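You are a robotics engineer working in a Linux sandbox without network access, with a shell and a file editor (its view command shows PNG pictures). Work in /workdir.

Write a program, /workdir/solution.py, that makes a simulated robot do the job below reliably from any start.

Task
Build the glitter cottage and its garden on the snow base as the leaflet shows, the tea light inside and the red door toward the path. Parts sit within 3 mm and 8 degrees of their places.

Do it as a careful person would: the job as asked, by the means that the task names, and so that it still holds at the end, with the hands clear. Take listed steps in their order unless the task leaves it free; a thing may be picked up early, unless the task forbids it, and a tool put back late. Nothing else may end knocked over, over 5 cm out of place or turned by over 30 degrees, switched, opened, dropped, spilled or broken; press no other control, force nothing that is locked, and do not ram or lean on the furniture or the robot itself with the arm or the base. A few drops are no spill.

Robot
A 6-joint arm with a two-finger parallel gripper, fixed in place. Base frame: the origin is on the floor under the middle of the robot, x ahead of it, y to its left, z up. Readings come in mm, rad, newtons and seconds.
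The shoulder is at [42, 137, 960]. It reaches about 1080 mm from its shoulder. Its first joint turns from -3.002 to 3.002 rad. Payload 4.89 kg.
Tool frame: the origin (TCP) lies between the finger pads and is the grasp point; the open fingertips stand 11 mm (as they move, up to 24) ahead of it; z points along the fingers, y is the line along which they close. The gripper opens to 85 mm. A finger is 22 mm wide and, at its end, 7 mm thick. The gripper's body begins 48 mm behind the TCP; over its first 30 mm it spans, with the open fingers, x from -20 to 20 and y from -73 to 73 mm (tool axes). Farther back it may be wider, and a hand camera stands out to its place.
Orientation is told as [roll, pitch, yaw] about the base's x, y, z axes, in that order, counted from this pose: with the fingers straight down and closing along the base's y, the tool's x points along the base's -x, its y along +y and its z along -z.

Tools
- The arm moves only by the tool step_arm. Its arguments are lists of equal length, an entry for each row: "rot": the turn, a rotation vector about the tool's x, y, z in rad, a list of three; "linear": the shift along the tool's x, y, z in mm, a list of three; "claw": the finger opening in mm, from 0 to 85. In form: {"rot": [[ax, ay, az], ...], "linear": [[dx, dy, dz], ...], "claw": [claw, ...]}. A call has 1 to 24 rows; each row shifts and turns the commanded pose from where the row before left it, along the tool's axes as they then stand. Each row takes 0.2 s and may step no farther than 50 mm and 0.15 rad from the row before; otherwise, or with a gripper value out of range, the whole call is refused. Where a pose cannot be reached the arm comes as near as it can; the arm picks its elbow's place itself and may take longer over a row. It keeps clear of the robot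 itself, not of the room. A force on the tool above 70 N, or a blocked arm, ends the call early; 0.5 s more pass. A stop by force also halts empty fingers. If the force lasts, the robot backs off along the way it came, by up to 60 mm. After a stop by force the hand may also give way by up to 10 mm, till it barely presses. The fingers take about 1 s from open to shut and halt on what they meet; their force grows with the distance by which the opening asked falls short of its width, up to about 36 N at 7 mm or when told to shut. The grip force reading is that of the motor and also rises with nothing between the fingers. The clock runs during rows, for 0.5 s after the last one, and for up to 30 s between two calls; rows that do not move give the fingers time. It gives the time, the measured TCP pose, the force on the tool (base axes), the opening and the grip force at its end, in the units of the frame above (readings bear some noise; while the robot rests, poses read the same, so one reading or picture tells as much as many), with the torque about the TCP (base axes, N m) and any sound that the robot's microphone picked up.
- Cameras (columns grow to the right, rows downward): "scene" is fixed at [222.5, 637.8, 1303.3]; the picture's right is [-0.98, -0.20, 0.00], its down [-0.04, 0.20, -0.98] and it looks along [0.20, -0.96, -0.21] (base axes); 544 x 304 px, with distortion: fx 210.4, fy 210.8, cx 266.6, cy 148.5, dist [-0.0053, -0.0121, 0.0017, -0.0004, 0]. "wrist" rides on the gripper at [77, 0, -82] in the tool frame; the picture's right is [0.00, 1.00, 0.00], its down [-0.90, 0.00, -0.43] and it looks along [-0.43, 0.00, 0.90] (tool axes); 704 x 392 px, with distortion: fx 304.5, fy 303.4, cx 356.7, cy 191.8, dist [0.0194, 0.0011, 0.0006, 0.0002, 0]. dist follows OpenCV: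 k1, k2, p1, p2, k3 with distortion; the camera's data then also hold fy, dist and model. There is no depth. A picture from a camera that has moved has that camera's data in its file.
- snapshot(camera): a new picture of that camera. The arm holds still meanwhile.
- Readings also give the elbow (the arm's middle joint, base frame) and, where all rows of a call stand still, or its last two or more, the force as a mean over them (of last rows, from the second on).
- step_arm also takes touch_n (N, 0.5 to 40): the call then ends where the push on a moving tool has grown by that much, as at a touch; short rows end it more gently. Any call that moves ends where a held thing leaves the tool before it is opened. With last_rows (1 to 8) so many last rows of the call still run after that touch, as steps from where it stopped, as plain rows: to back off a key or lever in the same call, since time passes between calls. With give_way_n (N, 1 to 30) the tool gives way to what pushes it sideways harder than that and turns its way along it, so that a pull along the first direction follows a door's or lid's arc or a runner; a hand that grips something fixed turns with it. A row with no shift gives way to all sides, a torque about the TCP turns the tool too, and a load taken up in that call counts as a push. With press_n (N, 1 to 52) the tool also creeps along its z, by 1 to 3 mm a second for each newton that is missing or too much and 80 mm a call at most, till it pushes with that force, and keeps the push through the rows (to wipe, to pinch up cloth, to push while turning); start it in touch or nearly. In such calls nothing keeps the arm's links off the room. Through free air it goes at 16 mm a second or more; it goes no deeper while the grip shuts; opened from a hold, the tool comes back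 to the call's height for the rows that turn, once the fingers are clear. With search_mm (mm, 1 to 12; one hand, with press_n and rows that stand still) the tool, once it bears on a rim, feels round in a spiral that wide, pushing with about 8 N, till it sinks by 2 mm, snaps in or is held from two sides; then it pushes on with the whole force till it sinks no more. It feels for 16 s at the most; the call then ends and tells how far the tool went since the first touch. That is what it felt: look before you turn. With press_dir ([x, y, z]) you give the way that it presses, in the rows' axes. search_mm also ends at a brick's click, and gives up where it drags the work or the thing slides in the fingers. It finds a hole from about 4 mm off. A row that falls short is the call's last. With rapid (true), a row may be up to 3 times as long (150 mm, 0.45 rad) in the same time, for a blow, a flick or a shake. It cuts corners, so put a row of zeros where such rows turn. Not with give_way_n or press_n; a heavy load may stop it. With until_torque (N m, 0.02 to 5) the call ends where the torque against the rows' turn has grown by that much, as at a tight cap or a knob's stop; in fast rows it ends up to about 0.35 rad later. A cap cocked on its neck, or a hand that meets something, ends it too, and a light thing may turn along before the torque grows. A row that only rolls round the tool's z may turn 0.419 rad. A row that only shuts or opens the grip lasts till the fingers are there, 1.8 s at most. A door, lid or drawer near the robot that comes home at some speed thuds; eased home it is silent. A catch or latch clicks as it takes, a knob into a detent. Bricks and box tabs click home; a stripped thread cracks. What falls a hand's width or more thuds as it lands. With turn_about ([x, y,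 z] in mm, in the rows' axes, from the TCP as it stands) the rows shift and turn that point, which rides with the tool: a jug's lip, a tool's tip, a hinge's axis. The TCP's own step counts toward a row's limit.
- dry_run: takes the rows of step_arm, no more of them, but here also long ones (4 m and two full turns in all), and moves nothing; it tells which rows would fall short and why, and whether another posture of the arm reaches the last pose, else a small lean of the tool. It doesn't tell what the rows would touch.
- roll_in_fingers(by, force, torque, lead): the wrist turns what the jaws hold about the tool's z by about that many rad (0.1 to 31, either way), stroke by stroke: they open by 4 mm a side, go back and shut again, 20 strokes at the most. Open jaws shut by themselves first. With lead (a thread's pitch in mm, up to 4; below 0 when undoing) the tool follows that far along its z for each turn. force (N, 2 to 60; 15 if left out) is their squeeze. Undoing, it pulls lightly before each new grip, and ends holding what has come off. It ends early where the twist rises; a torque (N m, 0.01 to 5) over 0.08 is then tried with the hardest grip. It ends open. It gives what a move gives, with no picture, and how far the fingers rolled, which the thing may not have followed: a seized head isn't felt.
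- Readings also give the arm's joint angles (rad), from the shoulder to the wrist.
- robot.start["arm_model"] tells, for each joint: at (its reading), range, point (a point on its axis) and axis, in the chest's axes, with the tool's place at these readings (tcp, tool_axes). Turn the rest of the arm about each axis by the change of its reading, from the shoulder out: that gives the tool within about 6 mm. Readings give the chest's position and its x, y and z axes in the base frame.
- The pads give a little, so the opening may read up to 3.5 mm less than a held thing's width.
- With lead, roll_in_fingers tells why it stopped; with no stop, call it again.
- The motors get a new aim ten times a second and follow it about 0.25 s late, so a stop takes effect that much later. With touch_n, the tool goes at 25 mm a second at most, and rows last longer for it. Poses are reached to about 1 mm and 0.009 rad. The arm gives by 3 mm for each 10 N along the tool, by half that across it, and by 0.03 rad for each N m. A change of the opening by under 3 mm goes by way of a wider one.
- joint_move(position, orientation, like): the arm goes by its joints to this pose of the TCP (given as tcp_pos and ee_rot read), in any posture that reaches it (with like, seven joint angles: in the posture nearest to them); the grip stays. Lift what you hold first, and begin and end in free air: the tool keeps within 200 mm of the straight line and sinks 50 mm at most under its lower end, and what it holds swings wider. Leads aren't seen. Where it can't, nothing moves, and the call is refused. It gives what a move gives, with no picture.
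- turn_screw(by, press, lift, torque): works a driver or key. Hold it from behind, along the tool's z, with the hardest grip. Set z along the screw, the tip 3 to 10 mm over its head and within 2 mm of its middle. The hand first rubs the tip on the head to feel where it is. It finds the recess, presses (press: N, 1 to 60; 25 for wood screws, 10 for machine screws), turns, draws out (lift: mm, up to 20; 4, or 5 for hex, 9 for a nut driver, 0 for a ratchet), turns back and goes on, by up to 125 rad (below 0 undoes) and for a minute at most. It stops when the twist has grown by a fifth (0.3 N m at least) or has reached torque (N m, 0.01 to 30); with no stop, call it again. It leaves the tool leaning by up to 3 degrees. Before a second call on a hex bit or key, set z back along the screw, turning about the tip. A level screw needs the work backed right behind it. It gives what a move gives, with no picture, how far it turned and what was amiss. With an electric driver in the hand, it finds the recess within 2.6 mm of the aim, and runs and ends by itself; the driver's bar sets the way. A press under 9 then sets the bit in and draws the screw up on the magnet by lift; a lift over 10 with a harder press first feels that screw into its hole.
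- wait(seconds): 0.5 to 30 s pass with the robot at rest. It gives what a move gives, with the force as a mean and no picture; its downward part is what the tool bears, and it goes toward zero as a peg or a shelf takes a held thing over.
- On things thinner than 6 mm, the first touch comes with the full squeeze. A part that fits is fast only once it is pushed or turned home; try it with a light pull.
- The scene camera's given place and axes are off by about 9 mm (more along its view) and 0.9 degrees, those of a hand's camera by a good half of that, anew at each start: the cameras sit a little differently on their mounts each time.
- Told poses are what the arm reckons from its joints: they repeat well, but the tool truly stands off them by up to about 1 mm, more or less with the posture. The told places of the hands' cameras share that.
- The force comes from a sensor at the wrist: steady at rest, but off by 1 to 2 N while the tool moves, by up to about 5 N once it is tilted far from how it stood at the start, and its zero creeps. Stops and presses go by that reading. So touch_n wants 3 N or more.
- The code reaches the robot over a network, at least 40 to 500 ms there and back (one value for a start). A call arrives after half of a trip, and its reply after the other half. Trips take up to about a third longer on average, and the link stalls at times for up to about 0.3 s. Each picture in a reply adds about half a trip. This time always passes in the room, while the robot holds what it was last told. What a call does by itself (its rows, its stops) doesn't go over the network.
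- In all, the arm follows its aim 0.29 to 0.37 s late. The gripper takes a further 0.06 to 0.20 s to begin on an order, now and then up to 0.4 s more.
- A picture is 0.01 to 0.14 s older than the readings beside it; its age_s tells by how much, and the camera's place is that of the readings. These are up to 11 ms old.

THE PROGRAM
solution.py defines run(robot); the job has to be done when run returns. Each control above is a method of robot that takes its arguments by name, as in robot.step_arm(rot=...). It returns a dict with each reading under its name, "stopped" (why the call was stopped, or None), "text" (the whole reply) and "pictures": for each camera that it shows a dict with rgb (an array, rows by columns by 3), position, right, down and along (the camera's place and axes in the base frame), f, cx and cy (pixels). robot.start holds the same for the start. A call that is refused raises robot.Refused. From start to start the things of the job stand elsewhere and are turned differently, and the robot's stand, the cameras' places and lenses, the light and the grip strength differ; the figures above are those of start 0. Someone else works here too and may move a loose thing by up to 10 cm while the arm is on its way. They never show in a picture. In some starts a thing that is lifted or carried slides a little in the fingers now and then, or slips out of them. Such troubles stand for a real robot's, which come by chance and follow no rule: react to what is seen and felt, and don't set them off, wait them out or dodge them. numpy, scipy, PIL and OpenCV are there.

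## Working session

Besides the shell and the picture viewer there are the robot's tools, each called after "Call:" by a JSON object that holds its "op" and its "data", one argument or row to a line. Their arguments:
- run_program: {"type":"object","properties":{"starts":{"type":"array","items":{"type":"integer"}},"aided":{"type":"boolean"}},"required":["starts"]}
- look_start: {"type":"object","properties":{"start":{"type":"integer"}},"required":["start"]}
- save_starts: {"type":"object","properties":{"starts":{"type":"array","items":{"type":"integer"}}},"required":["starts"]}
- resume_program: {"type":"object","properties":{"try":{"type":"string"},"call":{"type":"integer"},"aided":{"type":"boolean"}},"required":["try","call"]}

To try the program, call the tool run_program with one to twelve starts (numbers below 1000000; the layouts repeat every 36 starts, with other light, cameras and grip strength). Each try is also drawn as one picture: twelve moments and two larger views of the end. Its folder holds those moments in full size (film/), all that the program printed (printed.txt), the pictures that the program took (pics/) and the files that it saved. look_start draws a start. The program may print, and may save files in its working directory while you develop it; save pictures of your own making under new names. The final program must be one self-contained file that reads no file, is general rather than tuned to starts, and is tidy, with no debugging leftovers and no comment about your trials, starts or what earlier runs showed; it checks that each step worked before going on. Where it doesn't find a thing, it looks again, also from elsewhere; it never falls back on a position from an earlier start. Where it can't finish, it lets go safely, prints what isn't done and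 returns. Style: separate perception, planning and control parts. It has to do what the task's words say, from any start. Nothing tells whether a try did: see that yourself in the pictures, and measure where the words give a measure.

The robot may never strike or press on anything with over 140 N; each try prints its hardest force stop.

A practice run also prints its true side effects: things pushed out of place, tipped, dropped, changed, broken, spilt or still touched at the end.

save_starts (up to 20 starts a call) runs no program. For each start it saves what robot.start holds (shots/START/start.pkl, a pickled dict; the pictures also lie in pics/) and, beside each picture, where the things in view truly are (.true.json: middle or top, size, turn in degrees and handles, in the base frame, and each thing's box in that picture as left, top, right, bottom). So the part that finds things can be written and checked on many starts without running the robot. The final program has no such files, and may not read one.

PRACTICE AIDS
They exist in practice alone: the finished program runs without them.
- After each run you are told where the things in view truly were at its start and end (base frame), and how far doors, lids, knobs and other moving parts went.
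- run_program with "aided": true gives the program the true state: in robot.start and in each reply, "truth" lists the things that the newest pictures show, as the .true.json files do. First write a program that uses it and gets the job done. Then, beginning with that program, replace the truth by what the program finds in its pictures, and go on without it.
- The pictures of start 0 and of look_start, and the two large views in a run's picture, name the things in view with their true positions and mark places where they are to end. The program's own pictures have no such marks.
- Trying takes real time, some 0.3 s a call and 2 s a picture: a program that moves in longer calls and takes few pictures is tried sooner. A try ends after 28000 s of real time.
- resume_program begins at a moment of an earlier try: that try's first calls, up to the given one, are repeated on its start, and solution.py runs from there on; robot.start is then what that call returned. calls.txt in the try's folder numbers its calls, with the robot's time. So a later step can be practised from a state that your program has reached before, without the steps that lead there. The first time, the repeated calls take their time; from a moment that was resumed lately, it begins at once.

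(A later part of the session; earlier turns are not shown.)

View /workdir/view/a.png

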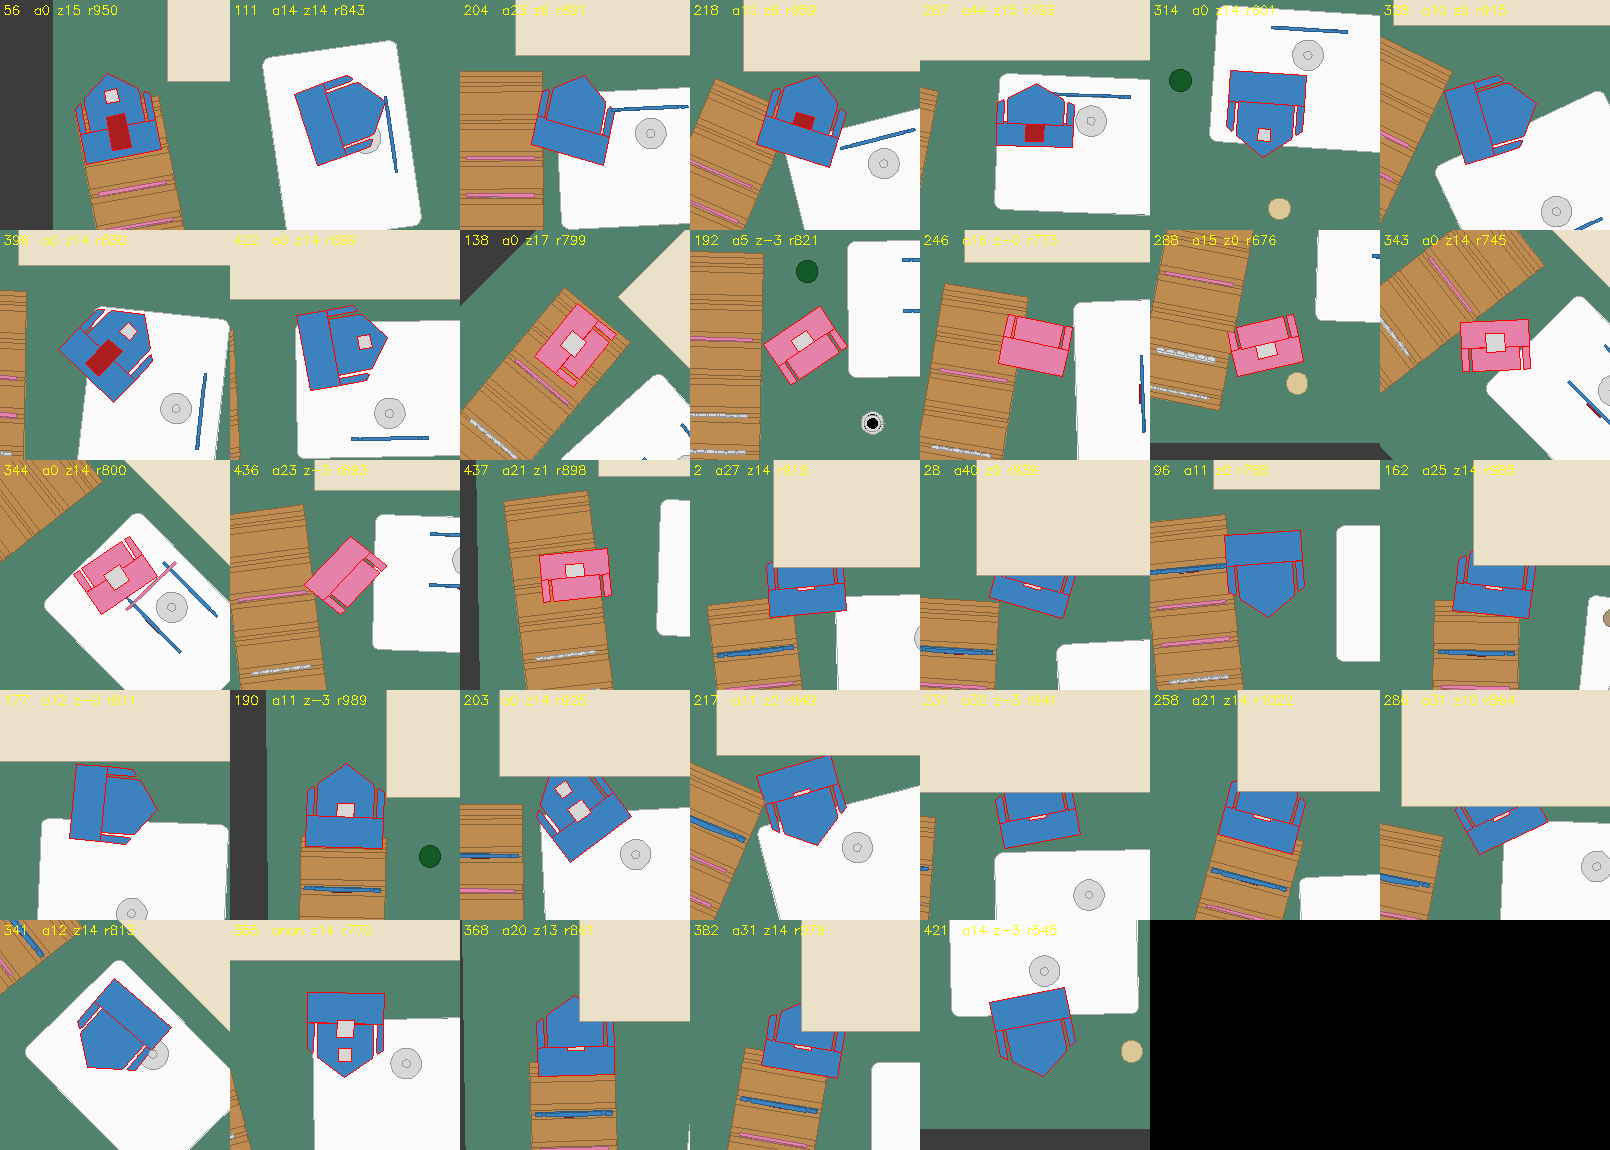

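```bash
cd /workdir; ls; wc -l src/*.py; ls dev
```

```text
dev
pics
runs
shots
solution.py
src
start0
view
   154 src/00_head.py
   415 src/10_kit.py
   118 src/20_view.py
   218 src/25_fit.py
    68 src/30_table.py
   125 src/35_search.py
   132 src/37_hunt.py
   440 src/40_scene.py
    70 src/50_kin.py
   163 src/55_plan.py
   265 src/60_task.py
   103 src/70_arm.py
   191 src/75_cell.py
   230 src/78_hands.py
   162 src/80_job.py
  2854 total
ba0.py
brief.py
build.sh
calls.py
col0.py
common.py
e.py
ed.py
events.py
exp_scene.py
exp_survey.py
falls0.pkl
falls1.pkl
fine.py
fine2.py
g0.log
g1.log
gen.py
lay.py
leaf.py
lib0.py
lib1.py
meas.py
meas2.py
nt.sh
ortho.py
phys.py
pics.py
poses.pkl
r0.log
r1.log
reach.py
rec.py
rec_more.py
replay.py
restate.py
rs.py
scenes.pkl
scn.py
shapefit.py
sheet.py
sim.py
snap.py
src_017
src_018
src_019
src_draft1
st.py
t1.py
t10.py
t11.py
t12.py
t13.py
t2.py
t20.py
t21.py
t22.py
t23.py
t24.py
t3.py
t30.py
t31.py
t32.py
t33.py
t34.py
t35.py
t36.py
t37.py
t38.py
t4.py
t40.py
t41.py
t42.py
t43.py
t44.py
t45.py
t46.py
t47.py
t48.py
t49.py
t5.py
t50.py
t51.py
t52.py
t53.py
t6.py
t7.py
t8.py
t9.py
tk.py
wrap.py
```

```bash
cd /workdir; cat src/00_head.py src/10_kit.py
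```

```text
"""Builds the glitter cottage and its garden on the snow base.

The file runs from the bottom up: geometry and the kit's measures, perception,
planning, control, and last the job itself. Lengths are in mm, angles in rad.
"""
import contextlib
import itertools
from dataclasses import dataclass, field, replace
from functools import cached_property, lru_cache

import cv2
import numpy as np
from scipy import ndimage
from scipy.optimize import least_squares
from scipy.spatial import ConvexHull
from scipy.spatial.transform import Rotation


# =============================================================================
# Geometry
# =============================================================================

UP = np.array([0.0, 0.0, 1.0])
FINGERS_DOWN = np.diag([-1.0, 1.0, -1.0])


class Trouble(Exception):
    """A step did not work out."""


class Surprise(Trouble):
    """Things are not where they were last seen."""


class Impasse(Trouble):
    """There is no plan for things as they were last seen."""


def frame(position=(0, 0, 0), rotation=None):
    """A pose as a 4 x 4 matrix."""
    pose = np.eye(4)
    pose[:3, 3] = position
    if rotation is not None:
        pose[:3, :3] = rotation
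    return pose


def turn(vector):
    return Rotation.from_rotvec(vector).as_matrix()


def turn_vector(rotation):
    return Rotation.from_matrix(rotation).as_rotvec()


def upright(x, y, z, yaw=0.0):
    return frame((x, y, z), turn(UP * yaw))


def nudge(six):
    """The pose made of a shift and a rotation vector."""
    return frame(six[:3], turn(six[3:]))


def as_six(pose):
    return np.r_[pose[:3, 3], turn_vector(pose[:3, :3])]


def inverse(pose):
    return np.linalg.inv(pose)


def apply(pose, points):
    return np.asarray(points, float) @ pose[:3, :3].T + pose[:3, 3]


def shifted(pose, shift):
    return frame(pose[:3, 3] + shift, pose[:3, :3])


def raised(pose, height):
    return shifted(pose, UP * height)


def spun(pose, yaw):
    """A pose turned about its own z."""
    return pose @ upright(0, 0, 0, yaw)


def turns(count, span=2 * np.pi):
    return np.arange(count) * span / count


def yaw_of(pose):
    return np.arctan2(pose[1, 0], pose[0, 0])


def lean_of(pose):
    return np.arccos(np.clip(pose[2, 2], -1, 1))


def heading(angle):
    return np.array([np.cos(angle), np.sin(angle), 0.0])


def wrap(angle, period=2 * np.pi):
    return (angle + period / 2) % period - period / 2


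def norm(vectors):
    return np.linalg.norm(vectors, axis=-1)


def unit(vectors):
    return vectors / np.maximum(norm(vectors), 1e-9)[..., None]


def swing(a, b):
    """The smallest rotation that takes the direction a to b."""
    axis = np.cross(a, b)
    return turn(unit(axis) * np.arctan2(norm(axis), np.dot(a, b)))


def gap_between(a, b):
    """Distance and angle between two poses."""
    return norm(a[:3, 3] - b[:3, 3]), norm(turn_vector(a[:3, :3].T @ b[:3, :3]))


def blend(a, b, share):
    rotation = a[:3, :3] @ turn(share * turn_vector(a[:3, :3].T @ b[:3, :3]))
    return frame(a[:3, 3] + share * (b[:3, 3] - a[:3, 3]), rotation)


def line_of_poses(a, b, step=40.0, turn_step=0.12):
    """Poses from just after a up to b, on a straight line."""
    distance, angle = gap_between(a, b)
    count = max(1, int(np.ceil(max(distance / step, angle / turn_step))))
    return [blend(a, b, (i + 1) / count) for i in range(count)]


def hand_rotation(yaw, pitch=0.0):
    """Fingers down, the camera looking toward yaw; pitch swings the fingers that way too."""
    return turn(UP * yaw) @ turn([0, -pitch, 0]) @ FINGERS_DOWN


def way_up(hands):
    """The steepest way along which the pads slide off what is between them."""
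    closing = hands[..., :3, 1]
    return unit(UP - closing * closing[..., 2:])


def told_pose(reply):
    return frame(reply["tcp_pos"], Rotation.from_euler("xyz", reply["ee_rot"]).as_matrix() @ FINGERS_DOWN)



# =============================================================================
# Shapes of the kit and of the hand
# =============================================================================

class Piece:
    """A convex piece of one colour. Only the outlines of crisp pieces are measured."""

    def __init__(self, points, colour, crisp=True):
        hull = ConvexHull(points)
        _, first, face = np.unique(hull.equations.round(4), axis=0, return_index=True, return_inverse=True)
        self.planes, self.corners = hull.equations[first], hull.points[hull.vertices]
        self.triangles, self.normals = hull.points[hull.simplices], hull.equations[:, :3]
        self.colour, self.crisp = colour, crisp
        self.edges = [(*hull.points[np.delete(simplex, k)], face[i], face[j])
                      for i, simplex in enumerate(hull.simplices)
                      for k, j in enumerate(hull.neighbors[i]) if i < j and face[i] != face[j]]


def block(xs, ys, zs, colour, crisp=True):
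    return Piece(list(itertools.product(xs, ys, zs)), colour, crisp)


def panel(outline, ys, colour, crisp=True):
    """An outline of (x, z) points, thickened along y."""
    return Piece([(x, y, z) for x, z in outline for y in ys], colour, crisp)


def slab(outline, zs, colour, crisp=True):
    """An outline of (x, y) points, thickened along z."""
    return Piece([(x, y, z) for x, y in outline for z in zs], colour, crisp)


def oval(x, y, a, b=None, count=28):
    angles = (np.arange(count) + 0.5) * 2 * np.pi / count
    swell = 2 / (1 + np.cos(np.pi / count))
    return np.c_[x + swell * a * np.cos(angles), y + swell * (b or a) * np.sin(angles)]


def turned(profile, colour, crisp=True, count=28):
    """A round piece from its (radius, z) profile."""
    return Piece([(x, y, z) for radius, z in profile for x, y in oval(0, 0, radius, count=count)], colour, crisp)


def ball(radius, height, colour, crisp=True):
    angles = np.linspace(-1.35, 1.35, 8)
    return turned(zip(radius * np.cos(angles), height + radius * np.sin(angles)), colour, crisp, count=16)


class Solid:
    """A rigid thing made of convex pieces, with samples along its edges and on its skin."""

    SKIN_POINTS = 2000

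    def __init__(self, pieces, spacing=2.0):
        self.pieces = pieces
        self.colours = np.array([piece.colour for piece in pieces])
        self.planes = np.vstack([piece.planes for piece in pieces])
        self.first = np.cumsum([0] + [len(piece.planes) for piece in pieces])[:-1]
        self.corners = np.vstack([piece.corners for piece in pieces])
        self.low, self.high = self.corners.min(0), self.corners.max(0)
        self.centre = (self.low + self.high) / 2
        self.radius = norm(self.corners - self.centre).max()
        self.spacing = spacing

    @cached_property
    def rims(self):
        """Samples of the edges: point, direction, two faces, piece, length, and whether both faces lie bare."""
        rows = []
        for index, piece in enumerate(self.pieces):
            for a, b, *faces in piece.edges if piece.crisp else ():
                length = norm(b - a)
                count = max(1, round(length / self.spacing))
                rows += [(a + (b - a) * (i + 0.5) / count, (b - a) / length, self.first[index] + np.array(faces),
                          index, length / count) for i in range(count) if length > 0.3]
        columns = [np.array(column) for column in zip(*rows)]
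        normals = self.planes[columns[2], :3]
        inward = unit(normals[:, ::-1] - normals * (normals[:, 0] * normals[:, 1]).sum(1)[:, None, None])
        bare = self.distance(columns[0][:, None] + 0.1 * normals - 0.2 * inward) > 0.01
        return [column[bare.any(1)] for column in columns + [bare.all(1)]]

    @cached_property
    def areas(self):
        triangles = np.vstack([piece.triangles for piece in self.pieces])
        return triangles, norm(np.cross(triangles[:, 1] - triangles[:, 0], triangles[:, 2] - triangles[:, 0])) / 2

    @property
    def skin_area(self):
        """The area that each point of the skin stands for."""
        return self.areas[1].sum() / self.SKIN_POINTS

    @cached_property
    def skin(self):
        """Points spread evenly over the outer surface, with their normals and colours."""
        triangles, areas = self.areas
        normals = np.vstack([piece.normals for piece in self.pieces])
        colours = np.repeat(self.colours, [len(piece.normals) for piece in self.pieces])
        steps = np.arange(self.SKIN_POINTS) + 0.5
        which = np.searchsorted(np.cumsum(areas), steps * self.skin_area)
        a, b = np.sqrt(steps * 0.754878 % 1), steps * 0.569840 % 1
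        points = np.einsum("nk,nkj->nj", np.c_[1 - a, a * (1 - b), a * b], triangles[which])
        outside = self.distance(points + 0.05 * normals[which]) > 0.04
        return points[outside], normals[which][outside], colours[which][outside]

    @cached_property
    def probes(self):
        """Points a few mm apart on the edges, to test for collisions."""
        points = np.vstack([np.linspace(a, b, int(norm(b - a) / 4) + 2) for piece in self.pieces
                            for a, b, *_ in piece.edges])
        return points[np.unique(np.round(points / max(3, self.radius / 14)), axis=0, return_index=True)[1]]

    @cached_property
    def outline(self):
        """The corners of a plate's outline, in its middle plane."""
        corners = np.unique(np.vstack([piece.corners * [1, 0, 1] for piece in self.pieces if piece.crisp]).round(2), axis=0)
        ring = np.array([heading(angle + 0.1)[[0, 2, 1]] for angle in turns(12)])
        cover = (self.distance(corners[:, None] + 0.3 * ring) < 0).mean(1)
        return corners[(abs(cover - 0.5) > 0.05) & (cover < 1)]

    def distance(self, points):
        """How far points lie outside the solid, at least."""
        heights = points @ self.planes[:, :3].T + self.planes[:, 3]
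        return np.maximum.reduceat(heights, self.first, axis=-1).min(-1)

    def cast(self, origin, rays):
        """How far each unit ray goes to meet the solid (inf for a miss), and which piece it meets."""
        depth, piece = np.full(len(rays), np.inf), np.zeros(len(rays), int)
        near = norm(np.cross(rays, self.centre - origin)) < self.radius
        if near.any():
            slope = rays[near] @ self.planes[:, :3].T + 1e-12
            reach = -(self.planes[:, :3] @ origin + self.planes[:, 3]) / slope
            enter = np.maximum.reduceat(np.where(slope < 0, reach, -np.inf), self.first, axis=1)
            leave = np.minimum.reduceat(np.where(slope > 0, reach, np.inf), self.first, axis=1)
            enter[(enter > leave) | (enter < 0)] = np.inf
            depth[near], piece[near] = enter.min(1), enter.argmin(1)
        return depth, piece


WIDE_OPEN = 85.0
CAMERA_SLANT = 0.443
BASE_HEIGHT = 14.0
HOUSE_HEIGHT = 132.0
HOLE_DEPTH = 7.0
SLOT_DEPTH = 10.0
RACK_FLOOR = 5.0
RACK_GROOVE_DEPTH = 11.0
GROOVES = (-110, -66, -22, 22, 66, 110)
FACES = (-1.5, 1.5)
HOLES = ((0, 28, 18.4), (-85, 50, 9.9), (85, 50, 9.9), (-75, -22, 9.9), (80, -20, 12.9), (-30, -40, 7.9))
SLOTS = ((0, 58, 45.5), (0, -2, 45.5), (-58, -68, 35.5), (58, -68, 35.5))
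STONES = ((3, -15), (-3, -29), (3, -43), (-3, -57), (3, -71))


def base_shape():
    """The snow base; its frame lies in its top, with the path toward -y."""
    outline = np.vstack([oval(x, y, 10, count=16) for x in (-100, 100) for y in (-70, 70)])
    film = (0, 0.02)
    return Solid([slab(outline, (-0.02, 0), "white"), slab(outline, (-BASE_HEIGHT, -0.02), "shade", False)]
                 + [slab(oval(*hole), film, "socket") for hole in HOLES]
                 + [block((x - half, x + half), (y - 1.68, y + 1.68), film, "socket") for x, y, half in SLOTS]
                 + [slab(oval(x, y, 8.1, 5.8, count=12), film, "stone") for x, y in STONES], spacing=3.0)


def rack_shape():
    rails = [block((-50, 50), (y + side * 2.1, y + side * 8.9), (RACK_FLOOR, RACK_FLOOR + RACK_GROOVE_DEPTH), "wood")
             for y in GROOVES for side in (-1, 1)]
    return Solid([block((-50, 50), (-125, 125), (0, RACK_FLOOR), "wood")] + rails, spacing=4.0)


def leaflet_shape():
    """The leaning leaflet with its prop; its frame lies in the middle of its foot, and it leans toward +x."""
    sheet = Piece([(x + depth, y, z) for x, z in ((0, 3), (149, 263.5)) for y in (-210, 210) for depth in (0, 1.5)], "paper")
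    prop = Piece([(x, y, z) for x, z in ((6, 0), (193, 0), (153, 258)) for y in (-200, 200)], "shade", False)
    return Solid([sheet, prop], spacing=6.0)


def window(half, height):
    return block((-half, half), (-1.55, 1.55), (height - half, height + half), "pane", False)


def gable_shape(feature):
    def eave(x):
        return x, 100 - abs(x) * 0.748

    horns = [panel([(side * 36.9, 36), (side * 45, 36), eave(side * 45), eave(side * 38.3), (side * 36.9, 68.5)],
                   FACES, "blue") for side in (-1, 1)]
    middle = panel([(-33.1, 36), (33.1, 36), (33.1, 71), eave(32), eave(0), eave(-32), (-33.1, 71)], FACES, "blue")
    return Solid([block((-45, 45), FACES, (0, 36), "blue"), middle, window(7.5, 73), feature] + horns)


def wall_shape():
    legs = [block(xs, FACES, (0, 26.5), "pink") for xs in ((-40, -31.9), (-28.1, 28.1), (31.9, 40))]
    return Solid([block((-40, 40), FACES, (26.5, 58), "pink"), window(11, 32)] + legs)


def fence_shape():
    pickets = [panel([(x - 4.5, 19), (x + 4.5, 19), (x + 4.5, 31), (x, 36), (x - 4.5, 31)], FACES, "ivory")
               for x in np.linspace(-30.5, 30.5, 6)]
    return Solid([block((-35, 35), FACES, (0, 19), "ivory")] + pickets, spacing=1.5)


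def roof_shape():
    slopes = [panel([(side * 55, 0), (side * 55, 3.6), (0, 44.8), (0, 41)], (-46, 46), "white") for side in (-1, 1)]
    gloom = panel([(-52, 0), (52, 0), (0, 39)], (-43, 43), "shade", False)
    return Solid(slopes + [gloom, block((-9, 9), (-9, 9), (38, 67.3), "red"),
                           block((-9.1, 9.1), (-9.1, 9.1), (67.3, 68.9), "white")], spacing=3.0)


def foot(radius, height, colour):
    return turned([(radius - 0.6, 0), (radius, 1), (radius, height)], colour, count=36)


def light_shape():
    return Solid([foot(17.9, 16.6, "ivory"), turned([(2.9, 16.6), (4.7, 23), (0.5, 34.5)], "amber", count=12)])


def tree_shape(colour):
    crown = turned([(11.1, 12), (12.9, 15), (12.8, 25), (9.6, 38), (5.8, 52), (1.7, 66)], colour, count=12)
    return Solid([foot(9.5, 12, "wood"), crown])


def lantern_shape():
    return Solid([foot(7.5, 12.3, "black"), turned([(2.1, 12.3), (2.1, 46)], "black", count=12),
                  turned([(5.5, 46), (6.1, 58)], "amber", count=16),
                  turned([(7, 58), (0.5, 64.3)], "black", count=16)])


def snowman_shape():
    """The nose points along -y."""
    nose = Piece([(x, -9, 37 + z) for x, z in oval(0, 0, 1.8, count=6)] + [(0, -15.5, 37)], "carrot", False)
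    return Solid([foot(12.5, 10.5, "snow"), ball(13.7, 19.7, "snow"), ball(10, 37.5, "snow"),
                  turned([(10, 28.5), (10, 31.5)], "red", False, 16), nose,
                  turned([(10, 43.7), (10, 45.2)], "black", count=16),
                  turned([(6, 45.2), (6, 54)], "black", count=16)])


def fingertip_lead(opening):
    """How far the fingertips stand ahead of the TCP."""
    return 24.3 - 57 * (1 - np.sqrt(1 - (opening / 114 - 0.1) ** 2))


@lru_cache(maxsize=None)
def fingers_shape(opening):
    """Both fingers with their links, in the tool frame."""
    inner, tip = opening / 2, fingertip_lead(opening)
    knuckle_y, knuckle_z = 55 + opening * 0.09, -63 - opening * 0.28
    outlines = [(11, [(inner, tip), (inner + 7.5, tip), (inner + 9, tip - 38), (inner, tip - 38)]),
                (14, [(inner + 2, tip - 36), (inner + 13, tip - 28), (inner + 31, tip - 47), (inner + 28, tip - 57),
                      (inner + 2, tip - 49)]),
                (14, [(inner + 20, tip - 52), (inner + 31, tip - 47), (knuckle_y + 7, knuckle_z),
                      (knuckle_y, knuckle_z - 7), (knuckle_y - 6, knuckle_z)]),
                (20, [(inner + 2, tip - 42), (inner + 13, tip - 40), (20, -80), (7, -77)])]
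    return Solid([Piece([(x, side * y, z) for y, z in outline for x in (-half, half)], "hand", False)
                  for half, outline in outlines for side in (-1, 1)])


@lru_cache(maxsize=None)
def hand_shape(opening, shut=None):
    """The gripper with its camera, in the tool frame; with shut, also the pads once they have closed to that."""
    pads = fingers_shape(shut).pieces[:2] if shut else []
    return Solid(fingers_shape(opening).pieces + pads + [
        turned([(38, -150), (38, -82)], "hand", count=12), block((-30, 30), (-38, 38), (-82, -62), "hand"),
        block((60, 102), (-22, 22), (-120, -72), "hand"), block((30, 90), (-15, 15), (-148, -105), "hand"),
        block((-64, -30), (-24, 24), (-118, -68), "hand")])


# =============================================================================
# The parts, their grips and their seats
# =============================================================================

# How far a gripped part may sit off its place between the pads: along and around the tool's axes.
BY_FACES = (0.6, 0.6, 0.4, 0.003, 0.01, 0.004)
BY_ROUND = (0.6, 0.7, 0.35, 0.012, 0.008, 0.008)
BY_CORNERS = (0.8, 0.7, 0.6, 0.03, 0.04, 0.06)


@dataclass(frozen=True, eq=False)
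class Grip:
    """The hand's pose in a thing's frame, the point between the pads, and the thing's width there."""
    pose: np.ndarray
    middle: np.ndarray
    width: float
    cost: float = 0.0
    slack: float = 13.0
    precise: bool = False
    edgewise: bool = False
    play: tuple = BY_FACES

    @property
    def ajar(self):
        """The opening at which the fingers pass over the thing."""
        return min(WIDE_OPEN, round(self.width + self.slack))

    def spun(self, yaw):
        return replace(self, pose=upright(0, 0, 0, yaw) @ self.pose, middle=turn(UP * yaw) @ self.middle)


def pinch(middle, width, rotation, bite, slide=0.0, **traits):
    """A grip whose pads reach past its middle by bite, and lie off it by slide along their breadth."""
    middle = np.array(middle, float)
    position = middle - rotation[:, 2] * (fingertip_lead(width) - bite) + rotation[:, 0] * slide
    return Grip(frame(position, rotation), middle, width, **traits)


def pitched_grips(width, holds, precise_up_to, farthest, step=10, cost=0.0, play=BY_ROUND):
    """Grips that close along y, for each hold (x, z, bite, slide) and pitch; the first hold is the best."""
    return [pinch((x, 0, z), width, hand_rotation(0, pitch), bite, slide * np.sign(pitch),
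                  cost=cost + 1.5 * abs(pitch) + 2 * np.clip(-pitch, 0, 0.35) + 0.5 * (index > 0), play=play,
                  precise=index == 0 and precise_up_to is not None and abs(pitch) < np.radians(precise_up_to + 1))
            for index, (x, z, bite, slide) in enumerate(holds)
            for pitch in np.radians(np.arange(-farthest, farthest + 1, step))]


def face_grips(middle, corner):
    """Grips on a plate's faces: at the middle of its top, at its upper corners, and from below at its lower ones."""
    x, z = corner
    below = pitched_grips(3, [(x, 9, 7, 0), (-x, 9, 7, 0)], None, 180, step=15, play=BY_FACES)
    return (pitched_grips(3, [middle, (x, z, 8, 0), (-x, z, 8, 0)], 40, 90, play=BY_FACES)
            + [grip for grip in below if grip.pose[0, 2] * grip.middle[0] < 1 and grip.pose[2, 2] > -0.6])


def edge_grips(first, second, inward, leans=(0, 20, 35, 45, 55), cost=1.0):
    """Grips on a plate that lies flat, between two points (x, z) of its rim; the fingers lean to point inward."""
    first, second, inward = (np.array([x, 0, z], float) for x, z in (first, second, inward))
    middle, across, grips = (first + second) / 2, unit(second - first), []
    inward = unit(inward - across * (inward @ across))
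    for face, lean, closing in itertools.product((-1, 1), np.radians(leans), (across, -across)):
        down = np.array([0, face, 0])
        along = down * np.cos(lean) + inward * np.sin(lean)
        rotation = np.array([np.cross(closing, along), closing, along]).T
        lowest = middle + 0.8 * down - (2.3 / np.tan(2 * lean) * inward if lean else 0)
        grip = pinch(lowest, norm(second - first), rotation, 0, -11 * np.sign(lean * rotation[:, 0] @ down),
                     cost=cost + lean, edgewise=True, play=BY_CORNERS)
        grips.append(replace(grip, middle=middle))
    return grips


@dataclass(frozen=True, eq=False)
class Kind:
    name: str
    solid: Solid
    grips: list
    sides: int = 36     # in how many turns about the part's z each grip can be taken
    alike: int = 36     # in how many turns the part looks the same
    bristly: bool = False   # its outline is too rough to measure small slides by

    @property
    def flat(self):
        return self.sides == 2

    @property
    def round(self):
        return self.sides > 4

    def admits(self, grip):
        """Whether the open hand clears the part, and the pads close on nothing but their hold."""
        hand, probes = hand_shape(grip.ajar), apply(inverse(grip.pose), self.solid.probes)
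        return (min(hand.distance(probes).min(), self.solid.distance(apply(grip.pose, hand.corners)).min()) > 1.5
                and (grip.edgewise or fingers_shape(grip.width).distance(probes).min() > -0.8))

    @cached_property
    def rows(self):
        """For each grip, the cheapest first, its turns about z; those that the part does not admit cost inf."""
        rows = [[grip.spun(yaw) for yaw in turns(self.sides)] for grip in sorted(self.grips, key=lambda grip: grip.cost)]
        return [[grip if self.admits(grip) else replace(grip, cost=np.inf) for grip in row] for row in rows]


DOOR = block((-11, 11), (-3.5, -1.4), (10, 50), "red", False)
GABLE_GRIPS = (face_grips((0, 84, 14, 0), (30, 60)) + edge_grips((26, 0), (40, 71), (-1, 0), (20, 35, 45, 55))
               + edge_grips((45.5, 0), (45.5, 71.3), (-1, 0), (0,)))
TREE_GRIPS = pitched_grips(25, [(0, 20, 6.5, 0), (0, 20, 4, 5)], 30, 90)

TEA_LIGHT = Kind("tea light", light_shape(), pitched_grips(36, [(0, 13.8, 2.6, 0), (0, 10.5, 3.5, -5)], 15, 130, step=5))
DOOR_GABLE = Kind("door gable", gable_shape(DOOR), GABLE_GRIPS, sides=2, alike=1)
WINDOW_GABLE = Kind("window gable", gable_shape(window(10, 42)), GABLE_GRIPS, sides=2, alike=2)
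SIDE_WALL = Kind("side wall", wall_shape(), sides=2, alike=2, grips=(
    face_grips((0, 48, 10, 0), (28, 46))
    + edge_grips((-40, 44), (40, 44), (0, -1)) + edge_grips((20, 0), (20, 58), (-1, 0), cost=1.5)))
FENCE = Kind("fence", fence_shape(), sides=2, alike=2, grips=(
    face_grips((0, 26, 10, 0), (24, 24))
    + edge_grips((-35, 26), (35, 26), (0, -1)) + edge_grips((18.3, 0), (18.3, 36), (-1, 0), cost=2)))
ROOF = Kind("roof", roof_shape(), sides=4, alike=2, grips=(
    pitched_grips(18, [(0, 58, 9, 0), (0, 60, 6, 0)], 60, 110, play=BY_FACES)
    + [grip.spun(np.pi / 4) for grip in pitched_grips(25.5, [(0, 59, 7, 0)], 50, 60, cost=2, play=BY_CORNERS)]))
GREEN_TREE = Kind("green tree", tree_shape("fir"), TREE_GRIPS, bristly=True)
CREAM_TREE = Kind("cream tree", tree_shape("straw"), TREE_GRIPS, bristly=True)
LANTERN = Kind("lantern", lantern_shape(), pitched_grips(13, [(0, 55, 8, 0), (0, 54, 3.5, 7)], 30, 90))
SNOWMAN = Kind("snowman", snowman_shape(), pitched_grips(27, [(0, 19.7, 6.5, 0), (0, 19.7, 4, 5)], 30, 90), alike=1)

RACK_GRIPS = [pinch((0, GROOVES[0], 12), 17.8, hand_rotation(yaw), 4.5) for yaw in turns(2)]
# One finger goes into an empty socket, the other over the edge.
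BASE_GRIPS = [pinch(middle, width, hand_rotation(yaw + flip), 5, slack=7) for flip in turns(2)
              for middle, width, yaw in (((98.4, -20, 0), 23.3, np.pi / 2), ((0, 61.4, 0), 37.2, 0))]


@dataclass(frozen=True, eq=False)
class Seat:
    """Where a part ends, in the base's frame, and how far it travels down in its guides to get there."""
    kind: Kind
    pose: np.ndarray
    depth: float


def socket(kind, place):
    depth = SLOT_DEPTH if kind.flat else HOLE_DEPTH
    return Seat(kind, upright(*place[:2], -depth), depth)


LEAFLET_ORDER = (
    socket(TEA_LIGHT, HOLES[0]), socket(WINDOW_GABLE, SLOTS[0]), socket(DOOR_GABLE, SLOTS[1]),
    Seat(SIDE_WALL, upright(-35, 28, 0, np.pi / 2), 39), Seat(SIDE_WALL, upright(35, 28, 0, np.pi / 2), 39),
    Seat(ROOF, upright(0, 28, 49), 14),
    socket(GREEN_TREE, HOLES[1]), socket(GREEN_TREE, HOLES[2]), socket(CREAM_TREE, HOLES[3]),
    socket(LANTERN, HOLES[5]), socket(SNOWMAN, HOLES[4]), socket(FENCE, SLOTS[2]), socket(FENCE, SLOTS[3]))
```

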